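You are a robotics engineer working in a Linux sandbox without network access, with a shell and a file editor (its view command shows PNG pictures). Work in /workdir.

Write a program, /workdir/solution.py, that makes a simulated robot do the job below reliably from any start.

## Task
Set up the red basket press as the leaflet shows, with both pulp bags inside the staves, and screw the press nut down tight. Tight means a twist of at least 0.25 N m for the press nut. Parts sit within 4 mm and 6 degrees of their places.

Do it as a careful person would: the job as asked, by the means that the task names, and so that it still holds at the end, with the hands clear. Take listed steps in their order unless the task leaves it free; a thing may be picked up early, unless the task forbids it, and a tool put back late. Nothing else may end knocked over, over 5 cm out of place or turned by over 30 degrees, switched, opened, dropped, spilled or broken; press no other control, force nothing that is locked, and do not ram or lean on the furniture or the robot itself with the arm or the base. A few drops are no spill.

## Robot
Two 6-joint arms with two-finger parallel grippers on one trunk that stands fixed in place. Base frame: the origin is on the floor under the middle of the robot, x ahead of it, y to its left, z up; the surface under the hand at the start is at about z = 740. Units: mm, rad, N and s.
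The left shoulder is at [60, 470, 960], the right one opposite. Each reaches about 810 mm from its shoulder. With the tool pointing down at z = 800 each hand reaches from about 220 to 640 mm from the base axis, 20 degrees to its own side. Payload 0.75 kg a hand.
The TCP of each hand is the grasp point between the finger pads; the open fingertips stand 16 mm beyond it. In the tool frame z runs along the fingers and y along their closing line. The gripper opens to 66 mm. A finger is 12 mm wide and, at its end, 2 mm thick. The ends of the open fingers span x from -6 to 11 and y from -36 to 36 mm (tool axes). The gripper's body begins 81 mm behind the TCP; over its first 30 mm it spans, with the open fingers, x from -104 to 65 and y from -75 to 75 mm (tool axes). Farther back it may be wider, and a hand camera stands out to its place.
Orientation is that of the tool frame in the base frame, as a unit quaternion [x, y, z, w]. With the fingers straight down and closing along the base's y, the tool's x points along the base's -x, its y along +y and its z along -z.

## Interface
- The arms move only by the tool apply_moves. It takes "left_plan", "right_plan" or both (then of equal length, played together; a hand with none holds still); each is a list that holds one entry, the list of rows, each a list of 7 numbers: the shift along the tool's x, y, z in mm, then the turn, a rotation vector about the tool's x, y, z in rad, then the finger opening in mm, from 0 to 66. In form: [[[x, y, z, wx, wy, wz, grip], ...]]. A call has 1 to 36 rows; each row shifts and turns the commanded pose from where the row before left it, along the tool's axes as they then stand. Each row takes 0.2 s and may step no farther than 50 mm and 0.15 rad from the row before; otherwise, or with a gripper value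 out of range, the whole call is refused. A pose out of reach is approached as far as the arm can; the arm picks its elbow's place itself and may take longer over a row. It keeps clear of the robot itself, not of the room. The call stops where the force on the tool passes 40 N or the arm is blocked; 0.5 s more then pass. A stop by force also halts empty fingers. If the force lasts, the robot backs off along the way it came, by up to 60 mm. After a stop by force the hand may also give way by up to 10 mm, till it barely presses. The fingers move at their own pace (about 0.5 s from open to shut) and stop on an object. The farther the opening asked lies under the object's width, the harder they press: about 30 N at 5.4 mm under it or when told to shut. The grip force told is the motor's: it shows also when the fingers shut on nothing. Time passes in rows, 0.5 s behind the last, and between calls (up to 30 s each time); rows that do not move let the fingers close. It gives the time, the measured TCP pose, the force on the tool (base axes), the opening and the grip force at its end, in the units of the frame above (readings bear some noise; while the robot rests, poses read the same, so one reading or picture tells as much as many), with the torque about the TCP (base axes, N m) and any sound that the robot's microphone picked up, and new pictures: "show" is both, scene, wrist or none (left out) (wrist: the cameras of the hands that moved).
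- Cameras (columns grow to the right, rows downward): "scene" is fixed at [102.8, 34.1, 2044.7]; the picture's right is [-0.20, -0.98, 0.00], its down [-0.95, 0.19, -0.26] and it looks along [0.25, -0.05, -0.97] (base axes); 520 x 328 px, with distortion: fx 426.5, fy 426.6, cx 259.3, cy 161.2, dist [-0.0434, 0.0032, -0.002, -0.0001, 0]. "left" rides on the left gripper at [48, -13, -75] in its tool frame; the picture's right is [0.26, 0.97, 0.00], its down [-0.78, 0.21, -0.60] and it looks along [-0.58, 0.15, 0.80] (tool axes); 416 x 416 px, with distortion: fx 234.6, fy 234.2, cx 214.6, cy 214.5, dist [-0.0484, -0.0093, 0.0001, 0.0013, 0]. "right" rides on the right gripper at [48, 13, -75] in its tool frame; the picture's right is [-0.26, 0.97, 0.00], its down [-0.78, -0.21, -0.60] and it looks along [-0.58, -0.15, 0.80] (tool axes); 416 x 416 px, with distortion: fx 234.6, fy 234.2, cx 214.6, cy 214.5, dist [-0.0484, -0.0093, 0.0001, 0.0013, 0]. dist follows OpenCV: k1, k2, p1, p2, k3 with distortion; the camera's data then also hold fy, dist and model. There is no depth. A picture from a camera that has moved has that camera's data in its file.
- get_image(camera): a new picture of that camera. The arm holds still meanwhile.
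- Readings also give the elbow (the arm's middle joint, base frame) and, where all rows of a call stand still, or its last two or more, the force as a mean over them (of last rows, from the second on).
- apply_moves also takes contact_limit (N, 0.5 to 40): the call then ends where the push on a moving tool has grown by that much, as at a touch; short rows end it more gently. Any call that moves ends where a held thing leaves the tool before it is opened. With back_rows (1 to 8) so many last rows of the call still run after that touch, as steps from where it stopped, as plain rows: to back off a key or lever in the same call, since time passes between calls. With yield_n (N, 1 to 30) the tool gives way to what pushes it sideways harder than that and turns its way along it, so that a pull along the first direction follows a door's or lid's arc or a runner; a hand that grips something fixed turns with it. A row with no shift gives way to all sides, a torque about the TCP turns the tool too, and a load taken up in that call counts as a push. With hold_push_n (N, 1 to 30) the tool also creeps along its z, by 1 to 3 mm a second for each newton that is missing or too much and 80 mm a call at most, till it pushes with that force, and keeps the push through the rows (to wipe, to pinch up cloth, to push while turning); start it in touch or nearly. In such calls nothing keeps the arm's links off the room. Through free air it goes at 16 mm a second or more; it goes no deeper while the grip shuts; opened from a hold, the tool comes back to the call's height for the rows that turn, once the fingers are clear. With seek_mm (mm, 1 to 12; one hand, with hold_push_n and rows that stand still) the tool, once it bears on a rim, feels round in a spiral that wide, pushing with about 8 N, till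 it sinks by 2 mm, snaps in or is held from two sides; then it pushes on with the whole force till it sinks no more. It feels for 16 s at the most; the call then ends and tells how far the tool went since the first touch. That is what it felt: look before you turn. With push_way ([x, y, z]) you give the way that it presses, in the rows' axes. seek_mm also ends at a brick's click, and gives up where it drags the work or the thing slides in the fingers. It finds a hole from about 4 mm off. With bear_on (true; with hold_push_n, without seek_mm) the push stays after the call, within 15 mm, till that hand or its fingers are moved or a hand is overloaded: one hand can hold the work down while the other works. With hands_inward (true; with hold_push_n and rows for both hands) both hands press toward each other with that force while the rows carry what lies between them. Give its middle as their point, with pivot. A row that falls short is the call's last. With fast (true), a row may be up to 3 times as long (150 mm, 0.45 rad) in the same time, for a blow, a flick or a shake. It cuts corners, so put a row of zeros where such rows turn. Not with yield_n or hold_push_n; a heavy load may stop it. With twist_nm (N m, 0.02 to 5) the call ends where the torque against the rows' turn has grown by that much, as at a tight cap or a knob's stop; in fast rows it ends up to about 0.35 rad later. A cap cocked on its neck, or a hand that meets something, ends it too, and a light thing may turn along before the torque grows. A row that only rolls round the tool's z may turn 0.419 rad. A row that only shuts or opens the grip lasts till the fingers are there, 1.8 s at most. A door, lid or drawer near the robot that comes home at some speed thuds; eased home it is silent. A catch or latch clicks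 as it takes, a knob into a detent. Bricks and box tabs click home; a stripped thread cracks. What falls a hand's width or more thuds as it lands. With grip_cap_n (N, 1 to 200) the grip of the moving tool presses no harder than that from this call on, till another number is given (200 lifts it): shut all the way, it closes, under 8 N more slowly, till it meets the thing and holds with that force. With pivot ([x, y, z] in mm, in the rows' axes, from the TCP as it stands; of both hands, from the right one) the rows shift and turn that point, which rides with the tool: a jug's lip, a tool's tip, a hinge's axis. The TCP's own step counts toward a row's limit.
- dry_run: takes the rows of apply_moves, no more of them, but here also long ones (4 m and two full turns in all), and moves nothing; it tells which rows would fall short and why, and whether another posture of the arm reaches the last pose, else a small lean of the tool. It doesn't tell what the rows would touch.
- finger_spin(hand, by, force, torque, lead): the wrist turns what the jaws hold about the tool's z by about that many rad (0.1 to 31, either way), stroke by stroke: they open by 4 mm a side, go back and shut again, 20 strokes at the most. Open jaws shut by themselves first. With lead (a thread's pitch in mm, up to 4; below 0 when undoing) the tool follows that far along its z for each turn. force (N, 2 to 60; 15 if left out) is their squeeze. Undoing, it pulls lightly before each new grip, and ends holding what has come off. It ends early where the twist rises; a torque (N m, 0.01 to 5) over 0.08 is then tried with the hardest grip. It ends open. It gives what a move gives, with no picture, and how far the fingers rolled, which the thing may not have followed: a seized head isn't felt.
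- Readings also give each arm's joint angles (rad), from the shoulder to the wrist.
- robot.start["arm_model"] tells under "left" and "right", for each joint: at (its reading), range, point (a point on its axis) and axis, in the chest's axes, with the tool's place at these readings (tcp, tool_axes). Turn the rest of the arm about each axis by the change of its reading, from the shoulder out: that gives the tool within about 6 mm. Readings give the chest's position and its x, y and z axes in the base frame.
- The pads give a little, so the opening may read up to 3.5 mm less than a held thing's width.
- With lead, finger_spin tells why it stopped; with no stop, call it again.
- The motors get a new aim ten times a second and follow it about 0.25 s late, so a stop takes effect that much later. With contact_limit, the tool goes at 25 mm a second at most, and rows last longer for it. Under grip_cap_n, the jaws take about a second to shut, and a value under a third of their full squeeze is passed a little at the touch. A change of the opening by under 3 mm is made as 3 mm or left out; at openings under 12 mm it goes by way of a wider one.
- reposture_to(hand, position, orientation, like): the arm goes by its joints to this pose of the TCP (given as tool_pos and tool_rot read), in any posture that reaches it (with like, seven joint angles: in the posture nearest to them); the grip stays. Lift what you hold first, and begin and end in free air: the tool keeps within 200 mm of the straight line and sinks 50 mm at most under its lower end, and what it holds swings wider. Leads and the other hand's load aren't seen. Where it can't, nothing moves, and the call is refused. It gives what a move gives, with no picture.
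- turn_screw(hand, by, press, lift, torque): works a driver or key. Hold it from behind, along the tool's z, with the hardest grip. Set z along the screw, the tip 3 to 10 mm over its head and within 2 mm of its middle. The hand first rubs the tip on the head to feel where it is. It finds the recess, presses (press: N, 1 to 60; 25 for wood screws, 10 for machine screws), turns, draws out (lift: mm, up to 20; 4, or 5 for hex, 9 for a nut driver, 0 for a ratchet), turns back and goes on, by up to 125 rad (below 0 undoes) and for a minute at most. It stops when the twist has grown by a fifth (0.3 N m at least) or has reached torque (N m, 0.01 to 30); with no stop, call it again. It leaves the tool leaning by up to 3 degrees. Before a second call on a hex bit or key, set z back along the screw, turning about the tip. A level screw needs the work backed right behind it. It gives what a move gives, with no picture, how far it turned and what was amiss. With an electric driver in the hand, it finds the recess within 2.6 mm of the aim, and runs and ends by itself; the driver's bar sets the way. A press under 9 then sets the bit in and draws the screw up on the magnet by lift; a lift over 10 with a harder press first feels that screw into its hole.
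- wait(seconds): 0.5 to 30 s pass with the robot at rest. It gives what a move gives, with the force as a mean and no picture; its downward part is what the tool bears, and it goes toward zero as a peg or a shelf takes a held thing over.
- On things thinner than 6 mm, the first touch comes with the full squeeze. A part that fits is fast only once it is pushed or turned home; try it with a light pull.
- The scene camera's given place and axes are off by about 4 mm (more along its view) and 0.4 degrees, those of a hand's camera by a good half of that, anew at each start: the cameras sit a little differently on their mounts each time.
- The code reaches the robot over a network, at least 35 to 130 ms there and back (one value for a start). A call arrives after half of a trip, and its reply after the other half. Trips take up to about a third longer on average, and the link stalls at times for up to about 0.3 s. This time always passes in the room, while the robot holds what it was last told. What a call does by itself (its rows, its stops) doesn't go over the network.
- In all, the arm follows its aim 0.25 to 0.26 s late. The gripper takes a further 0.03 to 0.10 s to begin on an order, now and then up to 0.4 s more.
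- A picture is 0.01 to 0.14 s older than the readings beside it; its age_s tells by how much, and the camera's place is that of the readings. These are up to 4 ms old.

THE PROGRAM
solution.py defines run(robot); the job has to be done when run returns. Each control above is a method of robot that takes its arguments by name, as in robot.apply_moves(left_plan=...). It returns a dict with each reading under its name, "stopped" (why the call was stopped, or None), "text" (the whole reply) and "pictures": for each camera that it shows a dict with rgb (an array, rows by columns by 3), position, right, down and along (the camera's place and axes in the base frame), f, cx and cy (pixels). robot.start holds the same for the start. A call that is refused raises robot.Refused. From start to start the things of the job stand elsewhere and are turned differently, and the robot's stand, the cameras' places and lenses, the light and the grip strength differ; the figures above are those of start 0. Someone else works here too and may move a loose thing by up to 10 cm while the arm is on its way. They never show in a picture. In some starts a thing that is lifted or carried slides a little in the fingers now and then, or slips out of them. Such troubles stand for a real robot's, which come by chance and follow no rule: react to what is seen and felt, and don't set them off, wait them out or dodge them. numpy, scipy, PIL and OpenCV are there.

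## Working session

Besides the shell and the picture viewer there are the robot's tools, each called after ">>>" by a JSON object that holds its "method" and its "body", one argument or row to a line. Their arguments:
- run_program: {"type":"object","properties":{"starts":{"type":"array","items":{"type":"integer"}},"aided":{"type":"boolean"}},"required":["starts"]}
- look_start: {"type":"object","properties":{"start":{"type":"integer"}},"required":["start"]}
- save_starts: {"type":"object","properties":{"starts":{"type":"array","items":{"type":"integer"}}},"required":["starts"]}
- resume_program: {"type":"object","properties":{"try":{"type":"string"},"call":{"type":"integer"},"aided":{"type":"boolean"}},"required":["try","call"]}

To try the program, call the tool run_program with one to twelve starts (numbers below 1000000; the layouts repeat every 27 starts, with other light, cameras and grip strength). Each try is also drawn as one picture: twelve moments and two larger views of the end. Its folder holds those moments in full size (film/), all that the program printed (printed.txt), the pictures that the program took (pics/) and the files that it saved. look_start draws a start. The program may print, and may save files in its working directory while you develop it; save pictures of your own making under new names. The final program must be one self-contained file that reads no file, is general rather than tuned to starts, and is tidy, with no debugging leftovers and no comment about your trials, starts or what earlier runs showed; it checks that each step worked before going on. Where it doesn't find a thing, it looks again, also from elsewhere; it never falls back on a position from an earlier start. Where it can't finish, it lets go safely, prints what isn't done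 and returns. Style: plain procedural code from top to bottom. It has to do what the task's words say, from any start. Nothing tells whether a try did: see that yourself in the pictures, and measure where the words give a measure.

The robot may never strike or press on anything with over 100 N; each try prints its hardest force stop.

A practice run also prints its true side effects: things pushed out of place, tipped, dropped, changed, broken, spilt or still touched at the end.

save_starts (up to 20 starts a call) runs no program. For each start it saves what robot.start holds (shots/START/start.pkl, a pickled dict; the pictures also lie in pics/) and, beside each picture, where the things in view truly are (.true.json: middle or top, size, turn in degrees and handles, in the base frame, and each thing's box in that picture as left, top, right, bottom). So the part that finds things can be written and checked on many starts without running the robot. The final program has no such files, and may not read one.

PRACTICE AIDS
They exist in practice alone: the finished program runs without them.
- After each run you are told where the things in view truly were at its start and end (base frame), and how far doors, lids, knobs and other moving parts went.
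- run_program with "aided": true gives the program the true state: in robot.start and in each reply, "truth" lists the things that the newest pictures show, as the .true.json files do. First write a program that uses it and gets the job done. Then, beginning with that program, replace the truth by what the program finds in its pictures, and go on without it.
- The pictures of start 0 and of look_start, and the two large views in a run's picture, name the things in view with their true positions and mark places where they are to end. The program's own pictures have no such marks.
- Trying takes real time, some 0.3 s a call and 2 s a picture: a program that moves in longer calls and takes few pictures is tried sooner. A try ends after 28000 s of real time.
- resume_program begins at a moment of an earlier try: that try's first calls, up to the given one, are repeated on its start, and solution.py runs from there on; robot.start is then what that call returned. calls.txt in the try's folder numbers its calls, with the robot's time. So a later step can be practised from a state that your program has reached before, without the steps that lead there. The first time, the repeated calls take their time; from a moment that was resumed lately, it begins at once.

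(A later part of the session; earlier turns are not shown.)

```bash
cd /workdir; cat dev/src/5_motion* dev/src/6_survey*
```

```text
# ---------------------------------------------------------------- clearance

ROBOT_STAND = dict(solids=[slab(-500, 185, -700, 700, 0, 845)])
for entry in KINDS.values():
    entry['points'] = surface_points(entry['mesh']['quads'], max(10, entry['radius'] / 8))


def distance_to(kind, points):
    """The signed distance from points in a part's own frame to its solids."""
    nearest = np.full(len(points), np.inf)
    for low, high, inner, outer, lean in kind['solids']:
        p = apply(spin('y', -lean), points) if lean else points
        r = np.hypot(p[:, 0], p[:, 1])
        d = np.c_[np.maximum(low - p, p - high), np.maximum(r - outer, inner - r)]
        nearest = np.minimum(nearest, norm(np.maximum(d, 0), axis=1) + np.minimum(d.max(1), 0))
    return nearest


def clearance(points, but=(), reach=70.0):
    """The distance from each point to the table or the nearest part, up to reach."""
    nearest = np.minimum(points[:, 2] - TABLE, reach) if 'table' not in but else np.full(len(points), reach)
    for name in parts(but):
        kind, T = kind_of(name), where(name)
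        offset = points - apply(T, kind['middle'])
        near = np.flatnonzero(np.einsum('ij,ij->i', offset, offset) < (kind['radius'] + reach) ** 2)
        if len(near):
            nearest[near] = np.minimum(nearest[near], distance_to(kind, apply(inverse(T), points[near])))
    return nearest


def held_by(hand):
    return next(iter(children(hand)), None)


def true_joints(hand):
    return ARMS[hand]['q'] + ARMS[hand]['offset'] + ARMS[hand]['slack']


def joints_for(hand, T):
    """The joint readings at which the TCP truly has these poses."""
    return solve_joints(hand, T) - ARMS[hand]['offset'] - ARMS[hand]['slack']


def reachable(hand, T):
    return (joint_room(joints_for(hand, T)) > 0) & (solve_joints(hand, T)[..., 2] > LOWEST[2])


def arm_balls(hand, q):
    """Rough balls over the whole arm for these joint readings: centres and radii."""
    frames = link_poses(hand, q + ARMS[hand]['offset'])
    gap = ARMS[hand]['gap'] / 2
    tool = np.r_[HAND_BALLS, [CAMERA_BALL[hand]], [[6, s * (gap + y), z, r] for s in (1, -1) for y, z, r in
                                                  ((2, 8, 10), (6, -10, 14), (12, -32, 20), (16, -58, 26))]]
    links = [(frames[1], np.array([[0, 0, z, 55.0] for z in (0, 100, 200)])),
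             (frames[2], np.array([[0, 0, z, 48.0] for z in (0, 60, 120, 180, 240, 290)])), (frames[6], tool)]
    return np.concatenate([apply(F, b[:, :3]) for F, b in links], -2), np.concatenate([b[:, 3] for _, b in links])


def hand_room(hand, T, gap, but=()):
    """The clearance of the hand at each of these poses."""
    centres, radii = hand_balls(hand, gap)
    return (clearance(apply(T, centres).reshape(-1, 3), but).reshape(len(T), len(radii)) - radii).min(1)


def arm_room(hand, q, but=()):
    """The clearance of the arm and its load from the parts, the stand and the other arm."""
    load = held_by(hand)
    but = (*but, load)
    T = forward(hand, q + ARMS[hand]['offset'] + ARMS[hand]['slack'])
    centres, radii = arm_balls(hand, q)
    room = np.minimum(hand_room(hand, T, ARMS[hand]['gap'], but),
                      (clearance(centres[:, 3:9].reshape(-1, 3), but, 90).reshape(len(q), -1) - radii[3:9]).min(1))
    if load:
        points = apply(T @ THINGS[load]['T'], kind_of(load)['points'])
        room = np.minimum(room, clearance(points.reshape(-1, 3), but).reshape(len(q), -1).min(1))
        few = points[:, ::len(points[0]) // 16]
        centres, radii = np.concatenate([centres, few], 1), np.r_[radii, np.full(few.shape[1], 8)]
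    room = np.minimum(room, (distance_to(ROBOT_STAND, centres[:, 9:].reshape(-1, 3)).reshape(len(q), -1) - radii[9:]).min(1))
    if OTHER[hand] not in but:
        others, sizes = arm_balls(OTHER[hand], ARMS[OTHER[hand]]['q'])
        room = np.minimum(room, (norm(centres[:, :, None] - others, axis=3) - radii[:, None] - sizes).min((1, 2)) - 8)
    return np.minimum(room, (centres[:, 9:, 2] - radii[9:]).min(1) - NOW['unknown up to'])


# ---------------------------------------------------------------- moving an arm

# Roughly how many mm a turn of each joint moves the hand.
LEVERS = np.array([600, 600, 450, 200, 250, 120])
RUN_UP = np.array([3, 6, 6, 6, 4, 8]) * 1e-3


def play(q):
    """How far each joint stops short of its aim, because of its friction."""
    reach = UPPER_ARM * np.sin(q[1] + CROOK) + FOREARM * np.sin(q[1] + q[2])
    return np.array([3.5, min(1.5 + 0.024 * reach, 13), 9, 2.5, 2.3, 5]) * 1e-3


def send(hand, aims, grip, **options):
    """Sends joint aims as rows and gives the reply."""
    arm = ARMS[hand]
    rows = []
    for aim in aims:
        step = to_twist(inverse(forward(hand, arm['aim'])) @ forward(hand, aim))
        pieces = int(max(norm(step[:3]) / 48, norm(step[3:]) / 0.145) * 1.02) + 1
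        poses = forward(hand, np.linspace(arm['aim'], aim, pieces + 1))
        rows += [[*map(float, to_twist(inverse(a) @ b)), float(np.clip(grip, 0, 66))] for a, b in zip(poses, poses[1:])]
        arm.update(aim=aim, grip=grip)
    for first in range(0, len(rows), 36):
        reply = NOW['robot'].apply_moves(**{hand + '_plan': [rows[first:first + 36]]}, **options)
        note_readings(reply)
        trace_move(hand, rows, options, reply)  #D
        if reply['stopped']:
            arm['aim'] = arm['q']
            break
    return reply


def move(hand, aims, grip=None, **options):
    stopped = send(hand, aims, ARMS[hand]['grip'] if grip is None else grip, **options)['stopped']
    require(options or not stopped, f'the {hand} arm was stopped ({stopped})')


def follow(hand, path, step=36.0, grip=None, **options):
    """Leads the arm through these joint readings, aiming past each by the play; the last step is eased."""
    arm = ARMS[hand]
    start = q = arm['q']
    arm['sense'] = None
    lag, aims = arm['aim'] - q, []
    for goal in path:
        change = goal - q
        lag = np.where(np.abs(change) > 5e-4, np.sign(change) * play(goal), np.clip(lag, -play(goal), play(goal)) - change)
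        poses = forward(hand, np.linspace(q, goal, 6))
        length = sum(max(norm(v[:3]), norm(v[3:]) * 300) for v in map(to_twist, inverse(poses[:-1]) @ poses[1:]))
        aims += list(np.linspace(q, goal, int(length / step) + 2)[1:] + lag)
        q = goal
    if length > 8:
        aims[-1:] = [aims[-1] - change * f * min(1, step / length) for f in (0.5, 0.2, 0)]
    move(hand, aims, grip, **options)
    dragged = (step <= 15) & ((arm['q'] - start) * change > 0) & (np.abs(arm['q'] - start) > 2e-3)
    arm['aim'] = arm['q'] + np.where(dragged, lag, np.clip(arm['aim'] - arm['q'], -play(q), play(q)))


def straight_way(hand, T, step):
    """Joint readings, about this far apart, that take the TCP in a straight line to T."""
    start = where(hand)
    v = to_twist(inverse(start) @ T)
    n = int(max(norm(v[:3]), norm(v[3:]) * 150) / step) + 1
    return joints_for(hand, np.array([start @ from_twist(v * t) for t in np.arange(1, n + 1) / n]))


def glide(hand, T, step=12.0):
    follow(hand, straight_way(hand, T, 15), step)


def miss_of(hand, T, point=PAD):
    return apply(T, point) - apply(where(hand), point)


def settle(hand, T, point=PAD, within=1.5, tries=3):
    """Puts a point of the tool frame where the pose T has it. The hand comes from just above, every joint from the
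    same side each time, so that the miss repeats and can be taken off the aim."""
    arm = ARMS[hand]
    path = joints_for(hand, shift(z=np.linspace(8, 0, 4)) @ T)
    lag = arm['aim'] - arm['q']
    if arm['sense'] is None:
        arm['sense'] = np.where(path[-1] >= path[-2], 1, -1)
        lag = arm['sense'] * play(path[-1])
    back = path[0] - arm['sense'] * (2 * play(path[0]) + np.maximum(RUN_UP - arm['sense'] * (path[-1] - path[0]), 0))
    for attempt in range(tries):
        move(hand, np.r_[[back, back], path, path[-1:]] + lag)
        log('   settle', hand, attempt, miss_of(hand, T, point))  #D
        if norm(miss_of(hand, T, point) * [1, 1, 0.4]) < within and norm(to_twist(inverse(T) @ where(hand))[3:]) < 0.02:
            break
        most = play(path[-1]) + 0.012
        lag = np.clip(lag + (1.0 if attempt == 0 else 0.7) * (path[-1] - arm['q']), -most, most)


def descend(hand, T, step=3.0):
    """Carries the descent on to T, the joints lagging as they do now."""
    path = straight_way(hand, T, step)
    move(hand, np.r_[path, path[-1:]] + ARMS[hand]['aim'] - ARMS[hand]['q'])


def stir(hand, point, radius):
    """Circles a point of the tool frame, using only the joints that have little friction."""
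    J = jacobian(hand, true_joints(hand))
    J = where(hand)[:3, :3] @ (J[:3] + np.cross(J[3:].T, point).T)
    ease = np.array([0.3, 0, 0, 1, 1, 1])
    turns = (J * ease).T @ inverse((J * ease) @ J.T + 60 ** 2 * np.eye(3))
    move(hand, ARMS[hand]['aim'] + level(np.r_[np.tile(circle(radius, 6), (2, 1)), np.zeros((2, 2))], 0) @ turns.T)


def set_grip(hand, opening, **options):
    return send(hand, [ARMS[hand]['aim']] * 2, opening, **options)


def leg_cost(hand, a, b, ends, but):
    """The length of a straight leg in joint space, with a toll where it passes close; infinite if it touches.
    Near the ends of the route, given with their clearances, less room is asked for."""
    q = np.linspace(a, b, int(np.abs(b - a) @ LEVERS / 22) + 2)
    room = arm_room(hand, q, but)
    possible = np.min([clear + np.abs(q - end) @ LEVERS / 9 for end, clear in ends], 0)
    if (room < np.minimum(possible - 3, 10)).any():
        return np.inf
    return len(q) + 3 + np.maximum(np.minimum(possible, 28) - room, 0).sum()


def displaced(hand, q, back, side, up):
    """The postures with the hand moved so far toward its shoulder, sideways and up."""
    away = apply(spin('z', q[:, 0]), np.c_[-back, side, up][:, None])[:, 0]
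    return np.clip(solve_joints(hand, shift(*away.T) @ forward(hand, q)), LOWEST, HIGHEST)


def waypoints(hand, start, goal, count, but):
    """Clear postures over the two ends of a way or, given a count, at random above and beside it."""
    if count:
        between = start + (goal - start) * np.clip(RANDOM.uniform(-0.7, 1.7, (count, 1)), 0, 1)
        q = displaced(hand, between, *RANDOM.uniform([-0.3, -0.6, 0], [1, 0.6, 1], (count, 3)).T * RANDOM.uniform(60, 100 + count, count))
    else:
        q = displaced(hand, np.repeat([start, goal], 5, 0), *np.tile([[0, 0, 0, 50, 90], [0] * 5, [45, 90, 140, 90, 180]], 2))
    return q[arm_room(hand, q, but) > 15]


def plan_route(hand, goal, but=()):
    """Joint readings that lead clear of everything to the goal, by a roadmap whose legs are checked as needed."""
    nodes, checked, best = np.array([ARMS[hand]['q'], goal]), {}, (np.inf, None)
    ends = list(zip(nodes, arm_room(hand, nodes, but)))
    for count in (0, 40, 120, 250) if ends[1][1] > 0 else ():
        nodes = np.r_[nodes, waypoints(hand, *nodes[:2], count, but)]
        costs = np.abs(nodes[:, None] - nodes) @ LEVERS / 22 + 4
        for _ in range(30 + count // 2):
            blocked = np.bincount([i for (i, j), cost in checked.items() if cost == np.inf], minlength=len(nodes))
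            guessed = costs + np.add.outer(blocked, blocked) * (1 + count // 100)
            for leg, cost in checked.items():
                guessed[leg] = cost
            total, before = dijkstra(guessed, indices=0, return_predecessors=True)
            if total[1] >= 0.7 * best[0] - 10:
                break
            route = [1]
            while route[0]:
                route.insert(0, before[route[0]])
            for i, j in zip(route, route[1:]):
                if (i, j) not in checked:
                    checked[i, j] = checked[j, i] = leg_cost(hand, nodes[i], nodes[j], ends, but)
            best = min(best, (sum(checked[leg] for leg in zip(route, route[1:])), list(nodes[route[1:]])), key=lambda b: b[0])
        if best[0] < 120 + 30 * count + np.abs(goal - nodes[0]) @ LEVERS / 22:
            break
    return best[1]


def travel(hand, goal, but=(), grip=None):
    """Takes the arm by a clear route to these joint readings, parking the other arm if that is in the way."""
    route = plan_route(hand, goal, but)
    if route is None and not parked(OTHER[hand]):
        park(OTHER[hand])
        route = plan_route(hand, goal, but)
    log('  travel', hand, route and len(route), goal)  #D
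    require(route, f'the {hand} arm has no clear way')
    follow(hand, route, grip=grip)


def withdraw(hand):
    """Draws a hand that is close to something straight up or, if that is freer, back along its fingers."""
    distances, choices = np.arange(0, 131, 10.0), []
    for way in [shift(z=distances) @ where(hand)] + [where(hand) @ shift(z=-distances)] * (held_by(hand) is None):
        way = way[np.cumprod(reachable(hand, way) | (distances == 0)) > 0]
        room = arm_room(hand, joints_for(hand, way))
        last = np.argmax(room > 15) if room.max() > 15 else len(way) - 1
        choices.append((np.maximum(15 - room[:last + 1], 0).sum() + 100 * (room[last] < 15), last, way[last]))
    _, last, T = min(choices, key=lambda choice: choice[0])
    if last:
        glide(hand, T)


def parking(hand):
    side = 1 if hand == 'left' else -1
    return solve_joints(hand, shift(300, 500 * side, 1090) @ pointing(0.1 * side, 0.2))


def parked(hand):
    return np.abs(ARMS[hand]['q'] - parking(hand)).max() < 0.1


def park(hand):
    route = None if parked(hand) else plan_route(hand, parking(hand))
    if route:
        follow(hand, route)


# ---------------------------------------------------------------- looking

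def look(camera):
    """A new picture; the camera takes its bearings from the parts that stand firm."""
    view = view_of(camera, NOW['robot'].get_image(camera=camera)['pictures'][camera])
    firm = [name for name in ('base', 'rack') if name in parts()] + [name for name in ('hoop', 'plate') if name in children('base')]
    view['bearings'] = [name for name in firm if observe(view, name)]
    return dict(view, camera=where('camera ' + camera))


def in_plain_view(hand, T, points, scenery):
    """The share of these points that the hand's camera would see with the TCP at T."""
    camera, load = T @ THINGS['camera ' + hand]['T'], held_by(hand)
    quads = np.concatenate([scenery, apply(T, hand_quads(ARMS[hand]['gap']))]
                           + ([apply(T @ THINGS[load]['T'], kind_of(load)['mesh']['quads'])] if load else []))
    sight = points - camera[:3, 3]
    clear = cast(camera[:3, 3], unit(sight), quads, quads[:, 0])[0] > norm(sight, axis=1) - 6
    return (clear & in_picture(NOW['lens'][hand], pixels(NOW['lens'][hand], apply(inverse(camera), points)), 15)).mean()


def viewpoints(hand, points, distance, wish, but, doubt):
    """Joints from which the hand's camera sees the points, the best first: near the wished (heading, tilt, roll) or
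    else near by, and across the direction in which their place is most in doubt."""
    target, n = points.mean(0), 2500
    angles = RANDOM.uniform([-1.4, -0.35, -1.2], [1.4, 1.15, 1.2], (n, 3))
    ahead = np.arctan2(*(target - SHOULDER[hand])[1::-1])
    R = pointing(ahead + angles[:, 0], angles[:, 1]) @ spin('z', angles[:, 2])
    far = distance * RANDOM.uniform(0.85, 1.7, n)
    rays = unit(np.c_[RANDOM.uniform(-0.2, 0.2, n), RANDOM.uniform(-0.55, -0.1, n), np.ones(n)]) * far[:, None]
    T = shift(*(target - np.einsum('nij,nj->ni', R[:, :3, :3], apply(THINGS['camera ' + hand]['T'], rays))).T) @ R
    q = joints_for(hand, T)
    cost = 4 * (far / distance - 1) + (np.abs(q - ARMS[hand]['q']) @ [2, 1, 1, 0.5, 0.7, 0.3] if wish is None else 3 * norm(angles - wish, axis=1))
    if doubt is not None:
        sight = unit(target - (T @ THINGS['camera ' + hand]['T'])[:, :3, 3])
        left = inverse(inverse(doubt) + (np.eye(3) - sight[:, :, None] * sight[:, None]) / (far[:, None, None] / 500) ** 2)
        cost += 15 * np.sqrt(left[:, 0, 0] + left[:, 1, 1])
    order = np.flatnonzero(reachable(hand, T))
    order, clear = order[np.argsort(cost[order])], []
    for chunk in np.split(order, range(200, len(order), 200)) if len(order) else ():
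        clear += list(chunk[arm_room(hand, q[chunk]) > 26]) if len(clear) < 60 else []
    scenery, best = backdrop(dict(arms=arm_quads([OTHER[hand]])), (*but, held_by(hand)))[0], []
    for k in clear[:80]:
        if cost[k] < min(best, default=(np.inf,))[0] or len(best) < 3:
            best.append((cost[k] + 15 * (1 - in_plain_view(hand, T[k], points, scenery)), k))
    return [q[k] for _, k in sorted(best)[:3]]


def look_at(hand, points, distance, wish=None, but=(), doubt=None):
    """Brings the hand's camera to bear on the points and takes a picture; None if there is no way to such a place."""
    for q in viewpoints(hand, np.array(points, float), distance, wish, but, doubt):
        route = plan_route(hand, q)
        if route:
            follow(hand, route)
            return look(hand)
    return None


# ---------------------------------------------------------------- the survey

STAVES = [f'stave {k}' for k in range(12)]
BAGS = ['bag 0', 'bag 1']
LOOSE = ['hoop', 'plate', *BAGS, 'nut', 'washer', 'block']


def patch(x, y, radius, z=TABLE + 20):
    return level(np.r_[circle(radius, 8), [[0, 0]]] + [x, y], z)


def by_nearness(point):
    return sorted(HANDS, key=lambda hand: norm(point[:2] - SHOULDER[hand][:2]))


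def find(views, name, area=WORKSPACE, rests=None, enough=0.15):
    """Searches the pictures for a part and, if it is there, believes it."""
    merit, T = search(views, name, area, rests)
    log('  find', name, round(merit, 2), T if T is None else (T[:3, 3].round(), round(yaw_of(T) / DEG)))  #D
    if merit < enough:
        return False
    fresh = name not in THINGS
    put(name, 'table', T, table_spread(name, T, 12, 0.06))
    if name == 'rack' and fresh:
        for stave, slot in zip(STAVES, RACK_SLOTS):
            put(stave, 'rack', slot, spread([0.3, 0.3, 0.1, 0.003, 0.003, 0.01]))
    if name == 'washer':
        put('stand', 'table', T @ inverse(UPRIGHT[name]), table_spread('stand', T, 3, 0))
    return True


def inspect(name, doubt=0.0):
    """Looks at a part from close by, with one hand's camera and then with the other's, till it is seen where it should be."""
    points = apply(where(name), kind_of(name)['points'][::len(kind_of(name)['points']) // 20])
    for hand in by_nearness(middle_of(name)):
        view = look_at(hand, points, 190, but=[name])
        if view and observe(view, name, doubt):
            return True
    return False


def close_views(area):
    """Pictures from the hands' cameras that together cover the area."""
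    xs, ys = [np.linspace(a, b, 2 * int(np.ceil((b - a) / 280)) + 1)[1::2] for a, b in (area[:2], area[2:])]
    for y, x in zip(*combinations(ys, xs)):
        view = look_at(by_nearness(np.array([x, y]))[0], patch(x, y, 130), 350, (0, -0.1, 0), parts())
        if view:
            yield view, (x - 150, x + 150, y - 150, y + 150)


def locate(name, areas=(WORKSPACE,)):
    """Looks for a part, in one area after the other, from above and from the hands."""
    for area in areas:
        for hand in HANDS:
            park(hand)
        scene = look('scene')
        for view, part in close_views(area):
            if find([view, scene], name, part) or find([view], name, part, enough=0.2):
                return
    raise Trouble(f'the {name} was not found')


def survey():
    """Finds the parts and calibrates both arms on the base."""
    for hand in HANDS:
        park(hand)
    scene = look('scene')
    for name, area in (('leaflet', (550, 950, -400, 300)), ('base', WORKSPACE), ('rack', WORKSPACE)):
        if find([scene], name, area, enough=0.1):
            observe(scene, name)
        else:
            locate(name, [area])
    for hand in HANDS:
        views = [look_at(hand, patch(*where('base')[:2, 3], 90, TABLE + 50), distance, wish, ['base'])
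                 for distance, wish in ((380, (0, 0.2, 0)), (300, (0.7, 0.5, -0.8)), (260, (-0.7, 0.6, 0.8)))]
        require(any(view and 'base' in view['bearings'] for view in views), f'the {hand} camera does not see the base')
        park(hand)
    views = [look_at(hand, patch(x, y, 150), 400, (0, -0.1, 0), parts())
             for hand, x, y in (('right', 380, -130), ('right', 400, -400), ('right', 630, -380), ('left', 400, 150))]
    for hand in HANDS:
        park(hand)
    views = [view for view in [look('scene'), *views] if view]
    for name in [name for name in LOOSE if not find(views, name)]:
        locate(name)
    NOW['unknown up to'] = 0
```

```bash
cd /workdir; cat dev/src/7_grips*
```

```text
# ---------------------------------------------------------------- grips

TILTS = np.arange(-40, 86, 5) * DEG
HANDOVER_COST, DETOUR_COST = 2.0, 7.0
NO_PLAN = dict(cost=np.inf)


def grip_set(kind, x, y, z, heading, tilt, width, cost):
    """Tool poses in the part's frame that put the pads at these points, less those where the hand would meet the part."""
    x, y, z, heading, tilt, width, cost = np.broadcast_arrays(x, y, z, heading, tilt, width, cost)
    T = shift(x, y, z) @ pointing(heading, tilt) @ shift(*-PAD)
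    fits = np.ones(len(T), bool)
    for hand in HANDS:
        centres, radii = hand_balls(hand, width + 3.0)
        fits &= (distance_to(KINDS[kind], apply(T, centres).reshape(-1, 3)).reshape(len(T), -1) - 1.2 * radii).min(1) > 0
    return some(dict(T=T, width=width, cost=cost), fits)


def some(grips, which):
    return {key: value[which] for key, value in grips.items()}


def stave_grips():
    narrow, tilt, depth = combinations([0, 1], TILTS, [6, 10, 15, 22, 30, 45, 55])
    cost = 3 * narrow + np.maximum(2 * (tilt - 0.2), 0) + 6 * np.maximum(0.1 - tilt, 0) + 0.6 * np.maximum(14 - depth, 0)
    return grip_set('stave', 0, 0, STAVE_LENGTH - depth, (1 - narrow) * PI / 2, tilt, 10.0 + 11 * narrow, cost)


def bag_grips():
    end, turned, tilt, offset, depth = combinations([1, -1], [0, 1], TILTS[8:-3], [14, 17, 20, 24], [10, 15])
    thickness = np.sqrt(45.2 ** 2 - (offset - 8 * np.sin(tilt) - 5 * np.cos(tilt)) ** 2) - 8.2
    cost = 0.4 * (offset - 14) + 2 * tilt + 0.3 * (15 - depth) + 2 * turned
    return grip_set('bag', 8.2 + thickness / 2, end * offset, BAG_HEIGHT - depth, turned * PI - end * PI / 2,
                    tilt * (1 - 2 * turned), thickness, cost)


def hoop_grips():
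    side, tilt, depth = combinations([1, -1], TILTS[6:-3], [4, 7])
    return grip_set('hoop', 60.8, side * depth * np.sin(tilt), 22 - depth * np.cos(tilt), side * PI / 2, tilt, 15.5,
                    3 * np.abs(tilt - 0.1) + 0.3 * (depth - 4))


def middle_grips(kind, width, heights, heading=0.0):
    """Grips across a part's axis, with the pads at one of these heights, the best first."""
    tilt, k = combinations(TILTS[4:-2], range(len(heights)))
    return grip_set(kind, 0, 0, np.array(heights)[k], heading, tilt, width, 2 * np.abs(tilt - 0.15) + 0.7 * k)


GRIPS = {'stave': stave_grips(), 'bag': bag_grips(), 'hoop': hoop_grips(), 'plate': middle_grips('plate', 40.0, [38, 42]),
         'block': middle_grips('block', 36.0, [15, 19], PI / 2), 'washer': middle_grips('washer', 34.0, [4, 7, 10]),
         'nut': middle_grips('nut', 28.0, [19, 22, 24, 26], PI / 4)}
GIVING_GRIPS = some(dict(GRIPS['stave'], cost=0.3 * GRIPS['stave']['cost']), apply(GRIPS['stave']['T'], [PAD])[:, 0, 2] < STAVE_LENGTH - 40)


def variants(name, any_turn=False):
    """The turns that leave a part looking the same."""
    return spin('z', np.arange(0, 2 * PI - 0.01, PI / 12 if any_turn else kind_of(name)['period'] or PI / 12))


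def strain(q):
    """A toll for a nearly straight elbow or wrist and for joints near their ends."""
    return 14 * np.maximum(0.95 - q[..., 2], 0) + 8 * np.maximum(0.5 - q[..., 4], 0) + 10 * np.maximum(0.15 - joint_room(q), 0)


def way_costs(hand, way, width, slack, but, least=1.5):
    """The cost of each of n ways (steps x n tool poses) for fingers that are open by slack, and shut at its first pose."""
    cost = np.where(reachable(hand, way).all(0), strain(joints_for(hand, way)).max(0), np.inf)
    room = np.where(cost < np.inf, np.inf, least)
    for T, extra in [(way[0], 0)] + [(step, slack) for step in way]:
        k = room > least
        room[k] = np.minimum(room[k], hand_room(hand, T[k], np.minimum(width[k] + extra, 66), but))
    return cost + np.where(room > least, 0.25 * np.maximum(7 - room, 0) ** 2, np.inf)


def best_of(cost, turns):
    """For each grip, the least of its costs over the part's turns, and that turn."""
    cost = cost.reshape(len(turns), -1)
    return cost.min(0), turns[cost.argmin(0)]


def cheapest(plans):
    return min([NO_PLAN, *plans], key=lambda plan: plan['cost'])


def hover_height(name, at, T):
    """How far above these tool poses the fingers are well clear of a part that lies at that pose."""
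    return apply(at, kind_of(name)['points'])[:, 2].max() + 26 - apply(T, [PAD])[..., 0, 2]


def holder(name):
    return THINGS[name]['parent'] if THINGS[name]['parent'] in HANDS and name in parts() else None


def grips_for(hand, name, grips, at=None):
    """Those of the grips in which this hand can pick the part up, each with the turn of the part's frame that it is
    meant for; of a part that is held, the grip that it is held in."""
    if at is None and holder(name):
        held = dict(T=inverse(THINGS[name]['T']), width=ARMS[holder(name)]['held width'], cost=0.0, start=np.eye(4))
        return some({key: np.array([value]) for key, value in held.items()}, np.array([holder(name) == hand]))
    at, turns = where(name) if at is None else at, variants(name)
    T = (at @ turns[:, None] @ grips['T']).reshape(-1, 4, 4)
    way = shift(z=np.outer([0, 0.3, 0.6, 1], hover_height(name, at, T))) @ T
    cost, start = best_of(way_costs(hand, way, np.tile(grips['width'], len(turns)), 14, [name]), turns)
    return some(dict(grips, cost=grips['cost'] + cost, start=start), cost < np.inf)


def place_costs(hand, name, grips, goal, way, least=1.5):
    """For each grip, the cost of setting the part down by way of poses in the goal's frame, and the part's turn there."""
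    turns = variants(name, name == 'nut')
    T = goal @ way[:, None] @ (turns[:, None] @ grips['T']).reshape(-1, 4, 4)
    return best_of(way_costs(hand, T, np.tile(grips['width'], len(turns)), 6, [name], least), turns)


def direct_plan(name, goal, way, at=None):
    """The cheapest way for one hand to take the part to the goal."""
    plans = []
    for hand in HANDS:
        grips = grips_for(hand, name, GRIPS[name.split()[0]], at)
        if len(grips['T']):
            cost, turn = place_costs(hand, name, grips, goal, way, -1 if at is None and holder(name) else 1.5)
            grips.update(cost=grips['cost'] + cost, turn=turn)
            plans.append(dict(some(grips, grips['cost'].argmin()), name=name, hand=hand))
    return cheapest(plans)


def hands_apart(giver, give, taker, take, gap):
    """The clearance between two hands at these poses, and as either of them backs off."""
    (a, ra), (b, rb) = hand_balls(giver, gap), hand_balls(taker, gap)
    a, b = apply(give, a), apply(take, b)
    backs = np.r_[np.outer([0, 20, 45], take[:3, 2]), -np.outer([20, 45], give[:3, 2])]
    return min((cdist(a + back, b) - ra[:, None] - rb).min() for back in backs)


def meeting_pose(name, giver, give, take):
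    """A pose in the air at which one hand can pass the part to the other."""
    x, y, z, yaw, lean, roll = RANDOM.uniform([300, -80, 900, -PI, -0.8, -0.5], [470, 120, 1000, PI, 0.8, 0.5], (4000, 6)).T
    poses = shift(x, y, z) @ spin('z', yaw) @ spin('x', lean) @ spin('y', roll)
    cost, joints = 1.5 * (np.abs(lean) + np.abs(roll)) + (z - 900) / 100, {}
    for hand, grip in ((giver, give), (OTHER[giver], take)):
        way = poses @ grip @ shift(z=np.array([[0.0], [-55]]))
        joints[hand] = q = joints_for(hand, way)
        cost = cost + np.where(reachable(hand, way).all(0), strain(q).max(0) + 0.4 * np.abs(q[0, :, 3:]).sum(1), np.inf)
    for k in np.argsort(cost)[:20]:
        (a, ra), (b, rb) = arm_balls(giver, joints[giver][0, k]), arm_balls(OTHER[giver], joints[OTHER[giver]][1, k])
        apart = (norm(a[:, None] - b, axis=2) - ra[:, None] - rb).min()
        if cost[k] < np.inf and apart > 12 and min(arm_room(h, joints[h][:, k], [OTHER[h], name]).min() for h in HANDS) > 25:
            return poses[k]
    return None


def handover_plan(name, goal, way, giver):
    """The cheapest way for one hand to take a stave by its middle and the other to take it on to the goal."""
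    gives, takes, turns = grips_for(giver, name, GIVING_GRIPS), GRIPS['stave'], variants(name)
    if not len(gives['T']):
        return NO_PLAN
    there = place_costs(OTHER[giver], name, takes, goal, way)[0] + takes['cost']
    i, k, t = combinations(range(len(gives['T'])), np.flatnonzero(there < np.inf), range(len(turns)))
    give, take = inverse(turns)[t] @ gives['T'][i], takes['T'][k]
    facing = (give[:, :3, 2] * take[:, :3, 2]).sum(1)
    cost = HANDOVER_COST + gives['cost'][i] + there[k] + 6 * np.maximum(facing, 0) ** 2
    pairs = [j for j in np.argsort(cost) if facing[j] < 0.5][:500]
    rooms = [hands_apart(giver, give[j], OTHER[giver], take[j], 30) for j in pairs]
    for total, j in sorted((cost[j] + 0.3 * max(18 - room, 0), j) for j, room in zip(pairs, rooms) if room > 7)[:60:5]:
        meeting = meeting_pose(name, giver, give[j], take[j])
        if meeting is not None:
            return dict(some(gives, i[j]), cost=total, name=name, hand=giver, meeting=meeting,
                        take=dict(some(takes, k[j]), start=turns[t[j]]))
    return NO_PLAN


def free_spots(name):
    """Poses on the table round the front of the base at which the part would have room, the roomiest first."""
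    x, y, yaw = RANDOM.uniform([280, -280, -PI], [where('base')[0, 3], 300, PI], (150, 3)).T
    middles = np.c_[x, y + where('base')[1, 3], np.full(len(x), TABLE + 15)]
    room = clearance(middles, [name, 'table'], 120) - norm(kind_of(name)['points'][:, :2] - kind_of(name)['middle'][:2], axis=1).max()
    spots = shift(*middles.T) @ spin('z', yaw) @ shift(*-kind_of(name)['middle'][:2], -15)
    return [spots[k] for k in np.argsort(-np.minimum(room, 55), kind='stable') if room[k] > 20]


def detour_plan(name, goal, way):
    """The cheapest way to a spot on the table from which the part can be taken on to the goal in a new grip."""
    best = NO_PLAN
    for count, spot in enumerate(free_spots(name)[:40]):
        plan = direct_plan(name, spot, shift(z=[0, 15, 35]))
        if plan['cost'] + DETOUR_COST < best['cost']:
            onward = direct_plan(name, goal, way, spot)['cost'] if goal is not None else 0
            best = cheapest([best, dict(plan, spot=spot, cost=plan['cost'] + onward + DETOUR_COST)])
        if best['cost'] < DETOUR_COST + 2 + count:
            break
    return best


def best_plan(names, goal, way):
    """Which of the parts to take to the goal, and how; the earlier ones are preferred."""
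    plans = []
    for count, name in enumerate(names):
        plans.append(direct_plan(name, goal, way))
        if name in STAVES and plans[-1]['cost'] > HANDOVER_COST + 1.5:
            plans += [handover_plan(name, goal, way, giver) for giver in HANDS]
        if name in STAVES and cheapest(plans)['cost'] < 6 + 2 * count:
            break
    if cheapest(plans)['cost'] > DETOUR_COST + (14 if names[0] in STAVES else 5):
        plans += [detour_plan(name, goal, way) for name in names[:2]]
    require(cheapest(plans) is not NO_PLAN, f'no hand can bring the {names[0]} to its place')
    return cheapest(plans)
```

```bash
cd /workdir; cat dev/src/8_handling* dev/src/9_run*
```

```text
# ---------------------------------------------------------------- picking up and setting down

def grip_spread(name, along, turn):
    """The covariance of a held part that may have slid between the pads."""
    return spread([along, 0.25, along, 0.012, turn, 0.012], inverse(THINGS[name]['T']) @ shift(*PAD))


def observe_held(view, name):
    """Observes a held part, which may have kept still in the fingers or slid."""
    kept, slid = (measure(view, name, grip_spread(name, *sd)) for sd in ((0.8, 0.025), (4, 0.15)))
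    fit = slid if convincing(slid) and (not convincing(kept) or slid['match'] > kept['match'] + 0.03) else kept
    if convincing(fit):
        accept(fit)
    return convincing(fit)


def take_hold(hand, name, grip):
    """Shuts the fingers on the part, which they centre."""
    if norm(miss_of(hand, where(name) @ grip['T'])) > 2:
        settle(hand, where(name) @ grip['T'], tries=2)
    off = to_twist(shift(*-PAD) @ inverse(where(hand)) @ where(name) @ grip['T'] @ shift(*PAD))
    require(norm(off[:3]) < 6, f'the fingers did not get round the {name}')
    set_grip(hand, 0, grip_cap_n=15 if name in BAGS else 200)
    log('  shut', hand, name, ARMS[hand]['gap'], grip['width'], off, NOW['reply'][hand + '_grasp_force'])  #D
    require(abs(ARMS[hand]['gap'] + 1.5 - grip['width']) < 4.5, f'the fingers did not shut on the {name}')
    put(name, hand, shift(*PAD) @ from_twist(off * [1, 0, 1, 0, 1, 0]) @ shift(*-PAD) @ inverse(grip['T']), np.zeros((6, 6)))
    loosen(name, grip_spread(name, 1.5, 0.03))
    ARMS[hand]['held width'] = ARMS[hand]['gap']


def pick(plan):
    """Looks at the part from above its grip, takes it and lifts it."""
    hand, name = plan['hand'], plan['name']
    relabel(name, plan['start'])
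    above = shift(z=hover_height(name, where(name), where(name) @ plan['T']))
    travel(hand, joints_for(hand, above @ where(name) @ plan['T']), grip=min(plan['width'] + 14, 66))
    view = look(hand)
    require(observe(view, name) or THINGS[name]['parent'] == 'rack' and 'rack' in view['bearings'], f'the {name} is not where it was')
    settle(hand, shift(z=-8) @ above @ where(name) @ plan['T'], within=2)
    descend(hand, where(name) @ plan['T'], 7)
    take_hold(hand, name, plan)
    glide(hand, above @ where(hand))
    if name not in STAVES:
        observe_held(look(hand), name)


def hand_over(plan):
    """Passes the part to the other hand in the air."""
    name, giver, taker, take = plan['name'], plan['hand'], OTHER[plan['hand']], plan['take']
    back = shift(z=-55)
    relabel(name, take['start'])
    carry(name, plan['meeting'])
    travel(taker, joints_for(taker, where(name) @ take['T'] @ back), grip=take['width'] + 22)
    require(observe_held(look(taker), name), f'the {name} is not in the hand as it was')
    glide(taker, where(name) @ take['T'])
    take_hold(taker, name, take)
    set_grip(giver, ARMS[giver]['held width'] + 22)
    glide(giver, where(giver) @ back)


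def tool_pose_for(name, T):
    """Where the hand has to be for the part that it holds to be at T."""
    return T @ inverse(THINGS[name]['T'])


def carry(name, T):
    travel(holder(name), joints_for(holder(name), tool_pose_for(name, T)))


def poise(name, T, within, tries):
    """Settles a held part so that its foot is where the pose T has it."""
    settle(holder(name), tool_pose_for(name, T), THINGS[name]['T'][:3, 3], within, tries)


def let_go(name, parent, T, cov):
    """Opens the fingers a little and lifts them clear of a part that should then have the pose T."""
    hand = holder(name)
    put(name, parent, T, cov)
    set_grip(hand, ARMS[hand]['held width'] + 8)
    glide(hand, shift(z=max(hover_height(name, where(name), where(hand)) + 5, 25)) @ where(hand))
    require(observe(look(hand), name) or inspect(name), f'the {name} is not where it was let go')


def set_down(plan):
    """Stands a held part on the table."""
    name, T = plan['name'], plan['spot'] @ plan['turn']
    carry(name, shift(z=35) @ T)
    require(observe_held(look(holder(name)), name), f'the {name} is not in the hand as it was')
    poise(name, shift(z=8) @ T, 2, 2)
    descend(holder(name), tool_pose_for(name, shift(z=-2) @ T))
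    let_go(name, 'table', T, table_spread(name, T, 4, 0.06))


# ---------------------------------------------------------------- setting a part into the press

# For each kind: how far above its seat it meets what it goes into or onto, how deep it is felt in, how far above
# the seat it is let go, and poses on its way there, the last one first.
SEATING = {'bag': (26, 8, 3, shift([0, 0, 15], 0, [3, 32, 48])), 'stave': (26, 8, 7, shift([0, 0, 0, 16], 0, [8, 22, 36, 48])),
           'hoop': (19, 5, 19, shift(z=[16, 25, 50, 85])), 'plate': (90, 8, 4, shift(z=[6, 40, 70, 105])),
           'block': (40, 8, 4, shift(z=[4, 25, 55])), 'washer': (16, 6, 6, shift(z=[6, 30])),
           'nut': (10, 0, 0, np.r_[spin('z', np.array([0, -PI / 4, -PI / 2])), shift(z=[25])])}
SEATING = {kind: dict(zip(('mouth', 'depth', 'drop', 'way'), entry)) for kind, entry in SEATING.items()}
AIMS = [(0, 0), (0, -1), (0, 1), (0, 0), (1, -2.5), (-1, 2.5), (0, 0), (-2, -1), (2, 1), (0, 0), (0, 4), (0, -4), (-2.5, 2), (2.5, -2)]


def off_seat(name, seat):
    """How far a part's foot is beside and above a seat on the base, and by what angle it leans."""
    T = inverse(where('base') @ seat) @ where(name)
    return norm(T[:2, 3]), T[2, 3], np.arccos(min(T[2, 2], 1))


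def sits(name, seat):
    beside, above, lean = off_seat(name, seat)
    return not holder(name) and beside < 4 and abs(above) < (12.5 if name == 'nut' else 8) and lean < 6 * DEG


def doubt_of(name):
    """The covariance of a part's foot beside the base."""
    H = where(name)[:3, :3] @ relative(name, 'base')[1][:3]
    return H @ NOW['cov'] @ H.T


def sight(name, enough):
    """Looks at a held part over the base, with the other hand's camera too, till its place is known well enough."""
    hand = holder(name)
    observe(look(hand), name, grip_spread(name, 0.5, 0.015))
    for _ in range(2):
        state('sighted')  #D
        if np.sqrt(np.trace(doubt_of(name)[:2, :2])) < enough:
            break
        view = look_at(OTHER[hand], apply(where(name), kind_of(name)['marks']), 150, but=[name], doubt=doubt_of(name))
        if view:
            observe(view, name)


def feel_in(name, seat, turn, mouth, depth):
    """Lowers a held part this deep into or onto something whose mouth lies so far above the seat. It touches lightly
    and stirs; if it does not go in, it is lifted, looked at and aimed a little differently."""
    hand = holder(name)

    def height():
        return off_seat(name, seat)[1] - mouth

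    poise(name, where('base') @ seat @ shift(z=mouth + 10) @ turn, 2.5, 1)
    for x, y in islice(NOW['aims'], 3):
        poise(name, where('base') @ seat @ shift(z=mouth + 6) @ turn, 2, 2)
        sight(name, 0.75)
        poise(name, where('base') @ seat @ shift(x, y, mouth + 3) @ turn, 0.55, 4)
        state('poised')  #D
        for push in range(4):
            start = height()
            descend(hand, shift(z=-3.5 if push else -5 - start) @ where(hand))
            state('pushed')  #D
            if height() > -4.5 and push < 2:
                stir(hand, THINGS[name]['T'][:3, 3], 3 + push)
                state('stirred')  #D
            if height() < -depth:
                return
            if push and start - height() < 1.2:
                break
        glide(hand, shift(z=12 - height()) @ where(hand))
    raise Trouble(f'the {name} would not go in')


def set_in(name, seat, turn):
    """Takes a part that is held over its seat down into it and lets it go."""
    hand, fit = holder(name), SEATING[name.split()[0]]
    glide(hand, tool_pose_for(name, where('base') @ seat @ shift(z=fit['mouth'] + 15) @ turn))
    feel_in(name, seat, turn, fit['mouth'], fit['depth'])
    rest = off_seat(name, seat)[1] - fit['drop']
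    if rest > 15:
        glide(hand, tool_pose_for(name, where('base') @ seat @ shift(z=fit['drop']) @ turn), 6)
    elif rest > 2:
        descend(hand, shift(z=-rest) @ where(hand))
    state('down')  #D
    play = 0.4 if name in STAVES else 1.5
    let_go(name, 'base', seat @ turn, spread([play, play, 0.5, 0.02, 0.02, 0.04]))
    state('seated')  #D


# ---------------------------------------------------------------- the nut

NUT_SEAT = 180.0
# Across two opposite balls, the hand a little behind them, so that they wedge between the fingers as it turns.
WRENCH_GRIPS = grip_set('nut', 0, 0, 13.7, 18 * DEG, TILTS[8:-5], 58.0, 2 * np.abs(TILTS[8:-5] - 0.3))
WRENCH_GRIPS['T'] = WRENCH_GRIPS['T'] @ shift(z=4)


def start_nut(seat, turn):
    """Presses the held nut on the spindle's end and turns it onto the thread."""
    hand = holder('nut')
    poise('nut', where('base') @ seat @ shift(z=20) @ turn, 2.5, 1)
    poise('nut', where('base') @ seat @ shift(z=16) @ turn, 2, 2)
    sight('nut', 0.4)
    poise('nut', where('base') @ seat @ shift(z=13) @ turn, 0.55, 4)
    state('poised')  #D
    for _ in range(2):
        descend(hand, shift(z=-4.5) @ where(hand))
    stir(hand, THINGS['nut']['T'][:3, 3], 2)
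    state('stirred')  #D
    turns = spin('z', -np.linspace(0, PI / 2, 10)[1:]) @ turn
    follow(hand, joints_for(hand, tool_pose_for('nut', where('base') @ seat @ shift(z=7.5) @ turns)), 15)
    state('turned')  #D
    ARMS[hand]['held width'] += 10
    let_go('nut', 'base', seat @ shift(z=10) @ turns[-1], spread([1, 1, 2, 0.04, 0.04, 0.08]))
    state('seated')  #D


def nut_height():
    return THINGS['nut']['T'][2, 3]


def turning_plan(grips, turns, sweep):
    """The hand, the grip and the turn of the nut's frame with which it is best turned through these angles."""
    plans = []
    way = spin('z', np.array(sweep) * DEG) @ shift(z=nut_height() - 2 + 17 * (np.arange(len(sweep)) % 2))
    T = where('base') @ way[:, None] @ (turns[:, None] @ grips['T']).reshape(-1, 4, 4)
    for hand in HANDS:
        cost = way_costs(hand, T, np.tile(grips['width'], len(turns)), 38, ['nut'], 0)
        cost, turn = best_of(cost + 6 * np.maximum(1.3 - joints_for(hand, T)[..., 2].min(0), 0), turns)
        k = (cost + grips['cost']).argmin()
        plans.append(dict(cost=cost[k] + grips['cost'][k], hand=hand, grip=grips['T'][k], yaw=yaw_of(turn[k])))
    log('TURNING', [(p['hand'], round(p['cost'], 1), round(np.arccos(-p['grip'][2, 2]) / DEG), round(p['yaw'] / DEG)) for p in plans])  #D
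    require(cheapest(plans) is not NO_PLAN, 'no hand can turn the nut')
    return [cheapest(plans)[key] for key in ('hand', 'grip', 'yaw')]


def watch_nut(hand, turn):
    """Looks at the nut, which can only have turned on its thread, by about so much."""
    put('nut', 'base', shift(z=nut_height()) @ spin('z', yaw_of(THINGS['nut']['T'])), spread([0.4, 0.4, 1.5, 0.01, 0.01, turn]))
    seen = observe(look(hand), 'nut')
    log('NUT', seen, to_twist(THINGS['nut']['T']) * [1, 1, 1, 57.3, 57.3, 57.3])  #D
    return seen


def screw_down():
    """Turns the nut by quarter turns, from grip to grip, till it bears on the washer and the twist rises."""
    hand, grip, first = turning_plan(GRIPS['nut'], variants('nut', True), [10, 15, -15, -45, -70, -95])

    def joints(yaw, up=0):
        return joints_for(hand, where('base') @ shift(z=nut_height() + up) @ spin('z', yaw) @ grip)

    def start():
        return first + 15 * DEG - (first + 15 * DEG - yaw_of(THINGS['nut']['T'])) % (PI / 2)

    park(OTHER[hand])
    travel(hand, joints(start(), 25), grip=66)
    heights, stopped = [], None
    for stroke in range(50):
        if stroke % 2 == 0 or stopped or nut_height() < NUT_SEAT + 2:
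            require(watch_nut(hand, 0.4 if stopped else 0.1) or inspect('nut'), 'the nut is not on the spindle')
            heights.append(nut_height())
            if nut_height() < NUT_SEAT + 1.2 and (stopped or len(heights) > 3 and heights[-4] - heights[-1] < 0.3):
                return
            require(len(heights) < 5 or heights[-5] - heights[-1] > 0.4, 'the nut does not go down its thread')
        yaw = start()
        settle(hand, forward(hand, joints(yaw) + true_joints(hand) - ARMS[hand]['q']), within=2, tries=2)
        set_grip(hand, 0)
        follow(hand, joints(np.linspace(yaw, first - PI / 2, 7)[1:], -1.5), 30, twist_nm=0.35)
        stopped, reached = NOW['reply']['stopped'], yaw_of(inverse(where('base')) @ where(hand) @ inverse(grip))
        log('STROKE', stroke, round(wrap(reached - yaw) / DEG), NOW['reply'][hand + '_torque'], ARMS[hand]['gap'], stopped)  #D
        THINGS['nut']['T'] = shift(z=nut_height() + 0.28 * wrap(reached - yaw)) @ spin('z', reached)
        set_grip(hand, 66)
        follow(hand, joints(np.linspace(yaw + wrap(reached - yaw), start(), 6), np.array([6, 12, 12, 12, 10, 8])))
    raise Trouble('the nut does not come to bear')


def tighten():
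    """Wrenches at the nut by its balls till it gives no more."""
    hand, grip, yaw = turning_plan(WRENCH_GRIPS, THINGS['nut']['T'] @ variants('nut'), [0, 0, -21, -21])
    for _ in range(6):
        relabel('nut', spin('z', np.round(wrap(yaw - yaw_of(THINGS['nut']['T'])) / (PI / 2)) * PI / 2))
        withdraw(hand)
        travel(hand, joints_for(hand, shift(z=24) @ where('nut') @ grip), grip=66)
        require(watch_nut(hand, 0.05), 'the nut is not on the spindle')
        before = yaw_of(THINGS['nut']['T'])
        settle(hand, shift(z=16) @ where('nut') @ grip, within=1)
        descend(hand, where('nut') @ grip, 5)
        set_grip(hand, 0)
        held = ARMS[hand]['gap'] > 52
        turns = where('base') @ spin('z', -np.linspace(0, 21, 12)[1:] * DEG) @ inverse(where('base'))
        move(hand, joints_for(hand, turns @ where(hand)), twist_nm=0.6)
        log('WRENCH', held, ARMS[hand]['gap'], NOW['reply'][hand + '_torque'], NOW['reply']['stopped'])  #D
        set_grip(hand, 66)
        watch_nut(hand, 0.15)
        if held and abs(wrap(yaw_of(THINGS['nut']['T']) - before)) < 1.5 * DEG:
            NOW['wrenched'] = NOW.get('wrenched', 0) + 1
            if NOW['wrenched'] == 2:
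                return
    raise Trouble('the nut does not get tight')


# ---------------------------------------------------------------- the job

SOCKETS = spin('z', np.arange(12) * PI / 6) @ shift(SOCKET_RADIUS, 0, FLOOR)


def socket_order():
    """An order in which the hand has room at every socket, found by taking the full ring apart in thought."""
    def cost(k):
        return min((place_costs(hand, f'stave in {k}', GRIPS['stave'], where('base') @ SOCKETS[k], SEATING['stave']['way'])[0]
                    + GRIPS['stave']['cost']).min() + HANDOVER_COST * far for far, hand in enumerate(by_nearness(middle_of('rack'))))
    for k in range(12):
        put(f'stave in {k}', 'base', SOCKETS[k], np.zeros((6, 6)))
    costs, order = {k: cost(k) for k in range(12)}, []
    while costs:
        k = min(costs, key=costs.get)
        log('  socket', k, costs[k])  #D
        del costs[k]
        forget(f'stave in {k}')
        order.insert(0, k)
        costs.update({j: cost(j) for j in ((k - 1) % 12, (k + 1) % 12) if j in costs})
    return order


def candidates(names):
    """The parts to choose from: one in hand, else one astray, else the rack's staves from its outer side on."""
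    names = [name for name in names if name not in NOW['seated']]
    side = SHOULDER[by_nearness(middle_of('rack'))[0]][1]
    return ([name for name in names if holder(name)] or [name for name in names if THINGS[name]['parent'] != 'rack']
            or sorted(names, key=lambda name: abs(where(name)[1, 3] - side) + 0.1 * where(name)[0, 3]))


def advance(names, seat):
    """Does the next thing that brings one of these parts to the seat. Tells whether it now sits there."""
    for name in [name for name in candidates(names) if sits(name, seat)]:
        NOW['seated'].append(name)
        return True
    way = SEATING[names[0].split()[0]]['way']
    plan = best_plan(candidates(names), where('base') @ seat, way)
    name = NOW['at work on'] = plan['name']
    brief(plan)  #D
    if not holder(name):
        pick(plan)
    elif 'take' in plan:
        hand_over(plan)
    elif 'spot' in plan:
        set_down(plan)
    else:
        before = THINGS[name]['T']
        NOW.update(job=(name, seat, plan['turn']))  #D
        carry(name, where('base') @ seat @ way[-1] @ plan['turn'])
        require(observe_held(look(holder(name)), name), f'the {name} is not in the hand as it was')
        if norm(to_twist(inverse(before) @ THINGS[name]['T'])[3:]) < 0.07:
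            start_nut(seat, plan['turn']) if name == 'nut' else set_in(name, seat, plan['turn'])
    return False


def recover():
    """Frees the hands after a mishap and finds out where the part at work is now."""
    name = NOW['at work on']
    last = middle_of(name)
    for hand in HANDS:
        if holder(name) == hand:
            set_grip(hand, 0)
            if ARMS[hand]['gap'] < ARMS[hand]['held width'] - 5:
                forget(name)
        if holder(name) != hand and ARMS[hand]['grip'] == 0:
            set_grip(hand, ARMS[hand]['gap'] + 14)
    for hand in sorted(HANDS, key=lambda hand: hand == holder(name)):
        withdraw(hand)
    if holder(name):
        return
    name = 'rack' if THINGS[name]['parent'] == 'rack' else name
    if name in parts() and inspect(name, spread([3, 3, 3, 0.05, 0.05, 0.1])):
        return
    forget(name)
    NOW['unknown up to'] = TABLE + 75
    locate(name, [(last[0] - 130, last[0] + 130, last[1] - 130, last[1] + 130), WORKSPACE])
    NOW['unknown up to'] = 0


def persist(step, *arguments):
    """Repeats a step till it tells that it is done, recovering from mishaps."""
    mishaps, NOW['aims'] = 0, cycle(AIMS)
    for _ in range(30):
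        try:
            if step(*arguments) is not False:
                return
        except (Trouble, NOW['robot'].Refused) as trouble:
            mishaps += 1
            mishap(trouble)  #D
            require(mishaps < 7, str(trouble))
            recover()
    raise Trouble('it took too many attempts')


def steps():
    """The steps of the leaflet: what each is called, and what does it."""
    for side, yaw in (('far', 0), ('near', PI)):
        yield f'the {side} pulp bag', advance, BAGS, spin('z', yaw) @ shift(z=FLOOR)
    for count, k in enumerate(socket_order()):
        yield f'stave {count + 1} of 12', advance, STAVES, SOCKETS[k]
    for name, z in (('hoop', 121), ('plate', 100), ('block', 150), ('washer', 174), ('nut', NUT_SEAT)):
        yield f'the {name}', advance, [name], shift(z=z)
    yield 'screwing the nut down', screw_down
    yield 'tightening the nut', tighten


def begin(robot):
    begin_beliefs(robot.start)
    NOW.update({'robot': robot, 'unknown up to': TABLE + 170, 'seated': [], 'at work on': 'base'})
    for arm in ARMS.values():
        arm.update(aim=arm['q'], grip=66.0, sense=None)


def stand_back():
    """Sets down whatever is still held and takes both hands clear."""
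    for hand in HANDS:
        name = held_by(hand)
        with suppress(Trouble, NOW['robot'].Refused):
            withdraw(hand)
            plan = detour_plan(name, None, None) if name else NO_PLAN
            if plan is not NO_PLAN:
                set_down(plan)
    for hand in HANDS:
        with suppress(Trouble, NOW['robot'].Refused):
            set_grip(hand, max(ARMS[hand]['grip'], ARMS[hand]['gap'] + 10))
            for name in children(hand):
                forget(name)
            withdraw(hand)
            park(hand)


def run(robot):
    begin(robot)
    label = 'finding the parts'
    try:
        survey()
        checkpoint('survey')  #D
        for label, *step in steps():
            log('STEP', label)  #D
            persist(*step)
            checkpoint('step')  #D
        print('The press is set up and its nut is tight.')
    except (Trouble, robot.Refused) as trouble:
        log('GAVE UP', trouble)  #D
        print(f'Not done: {label} and all that follows, because {trouble}.')
    stand_back()
```

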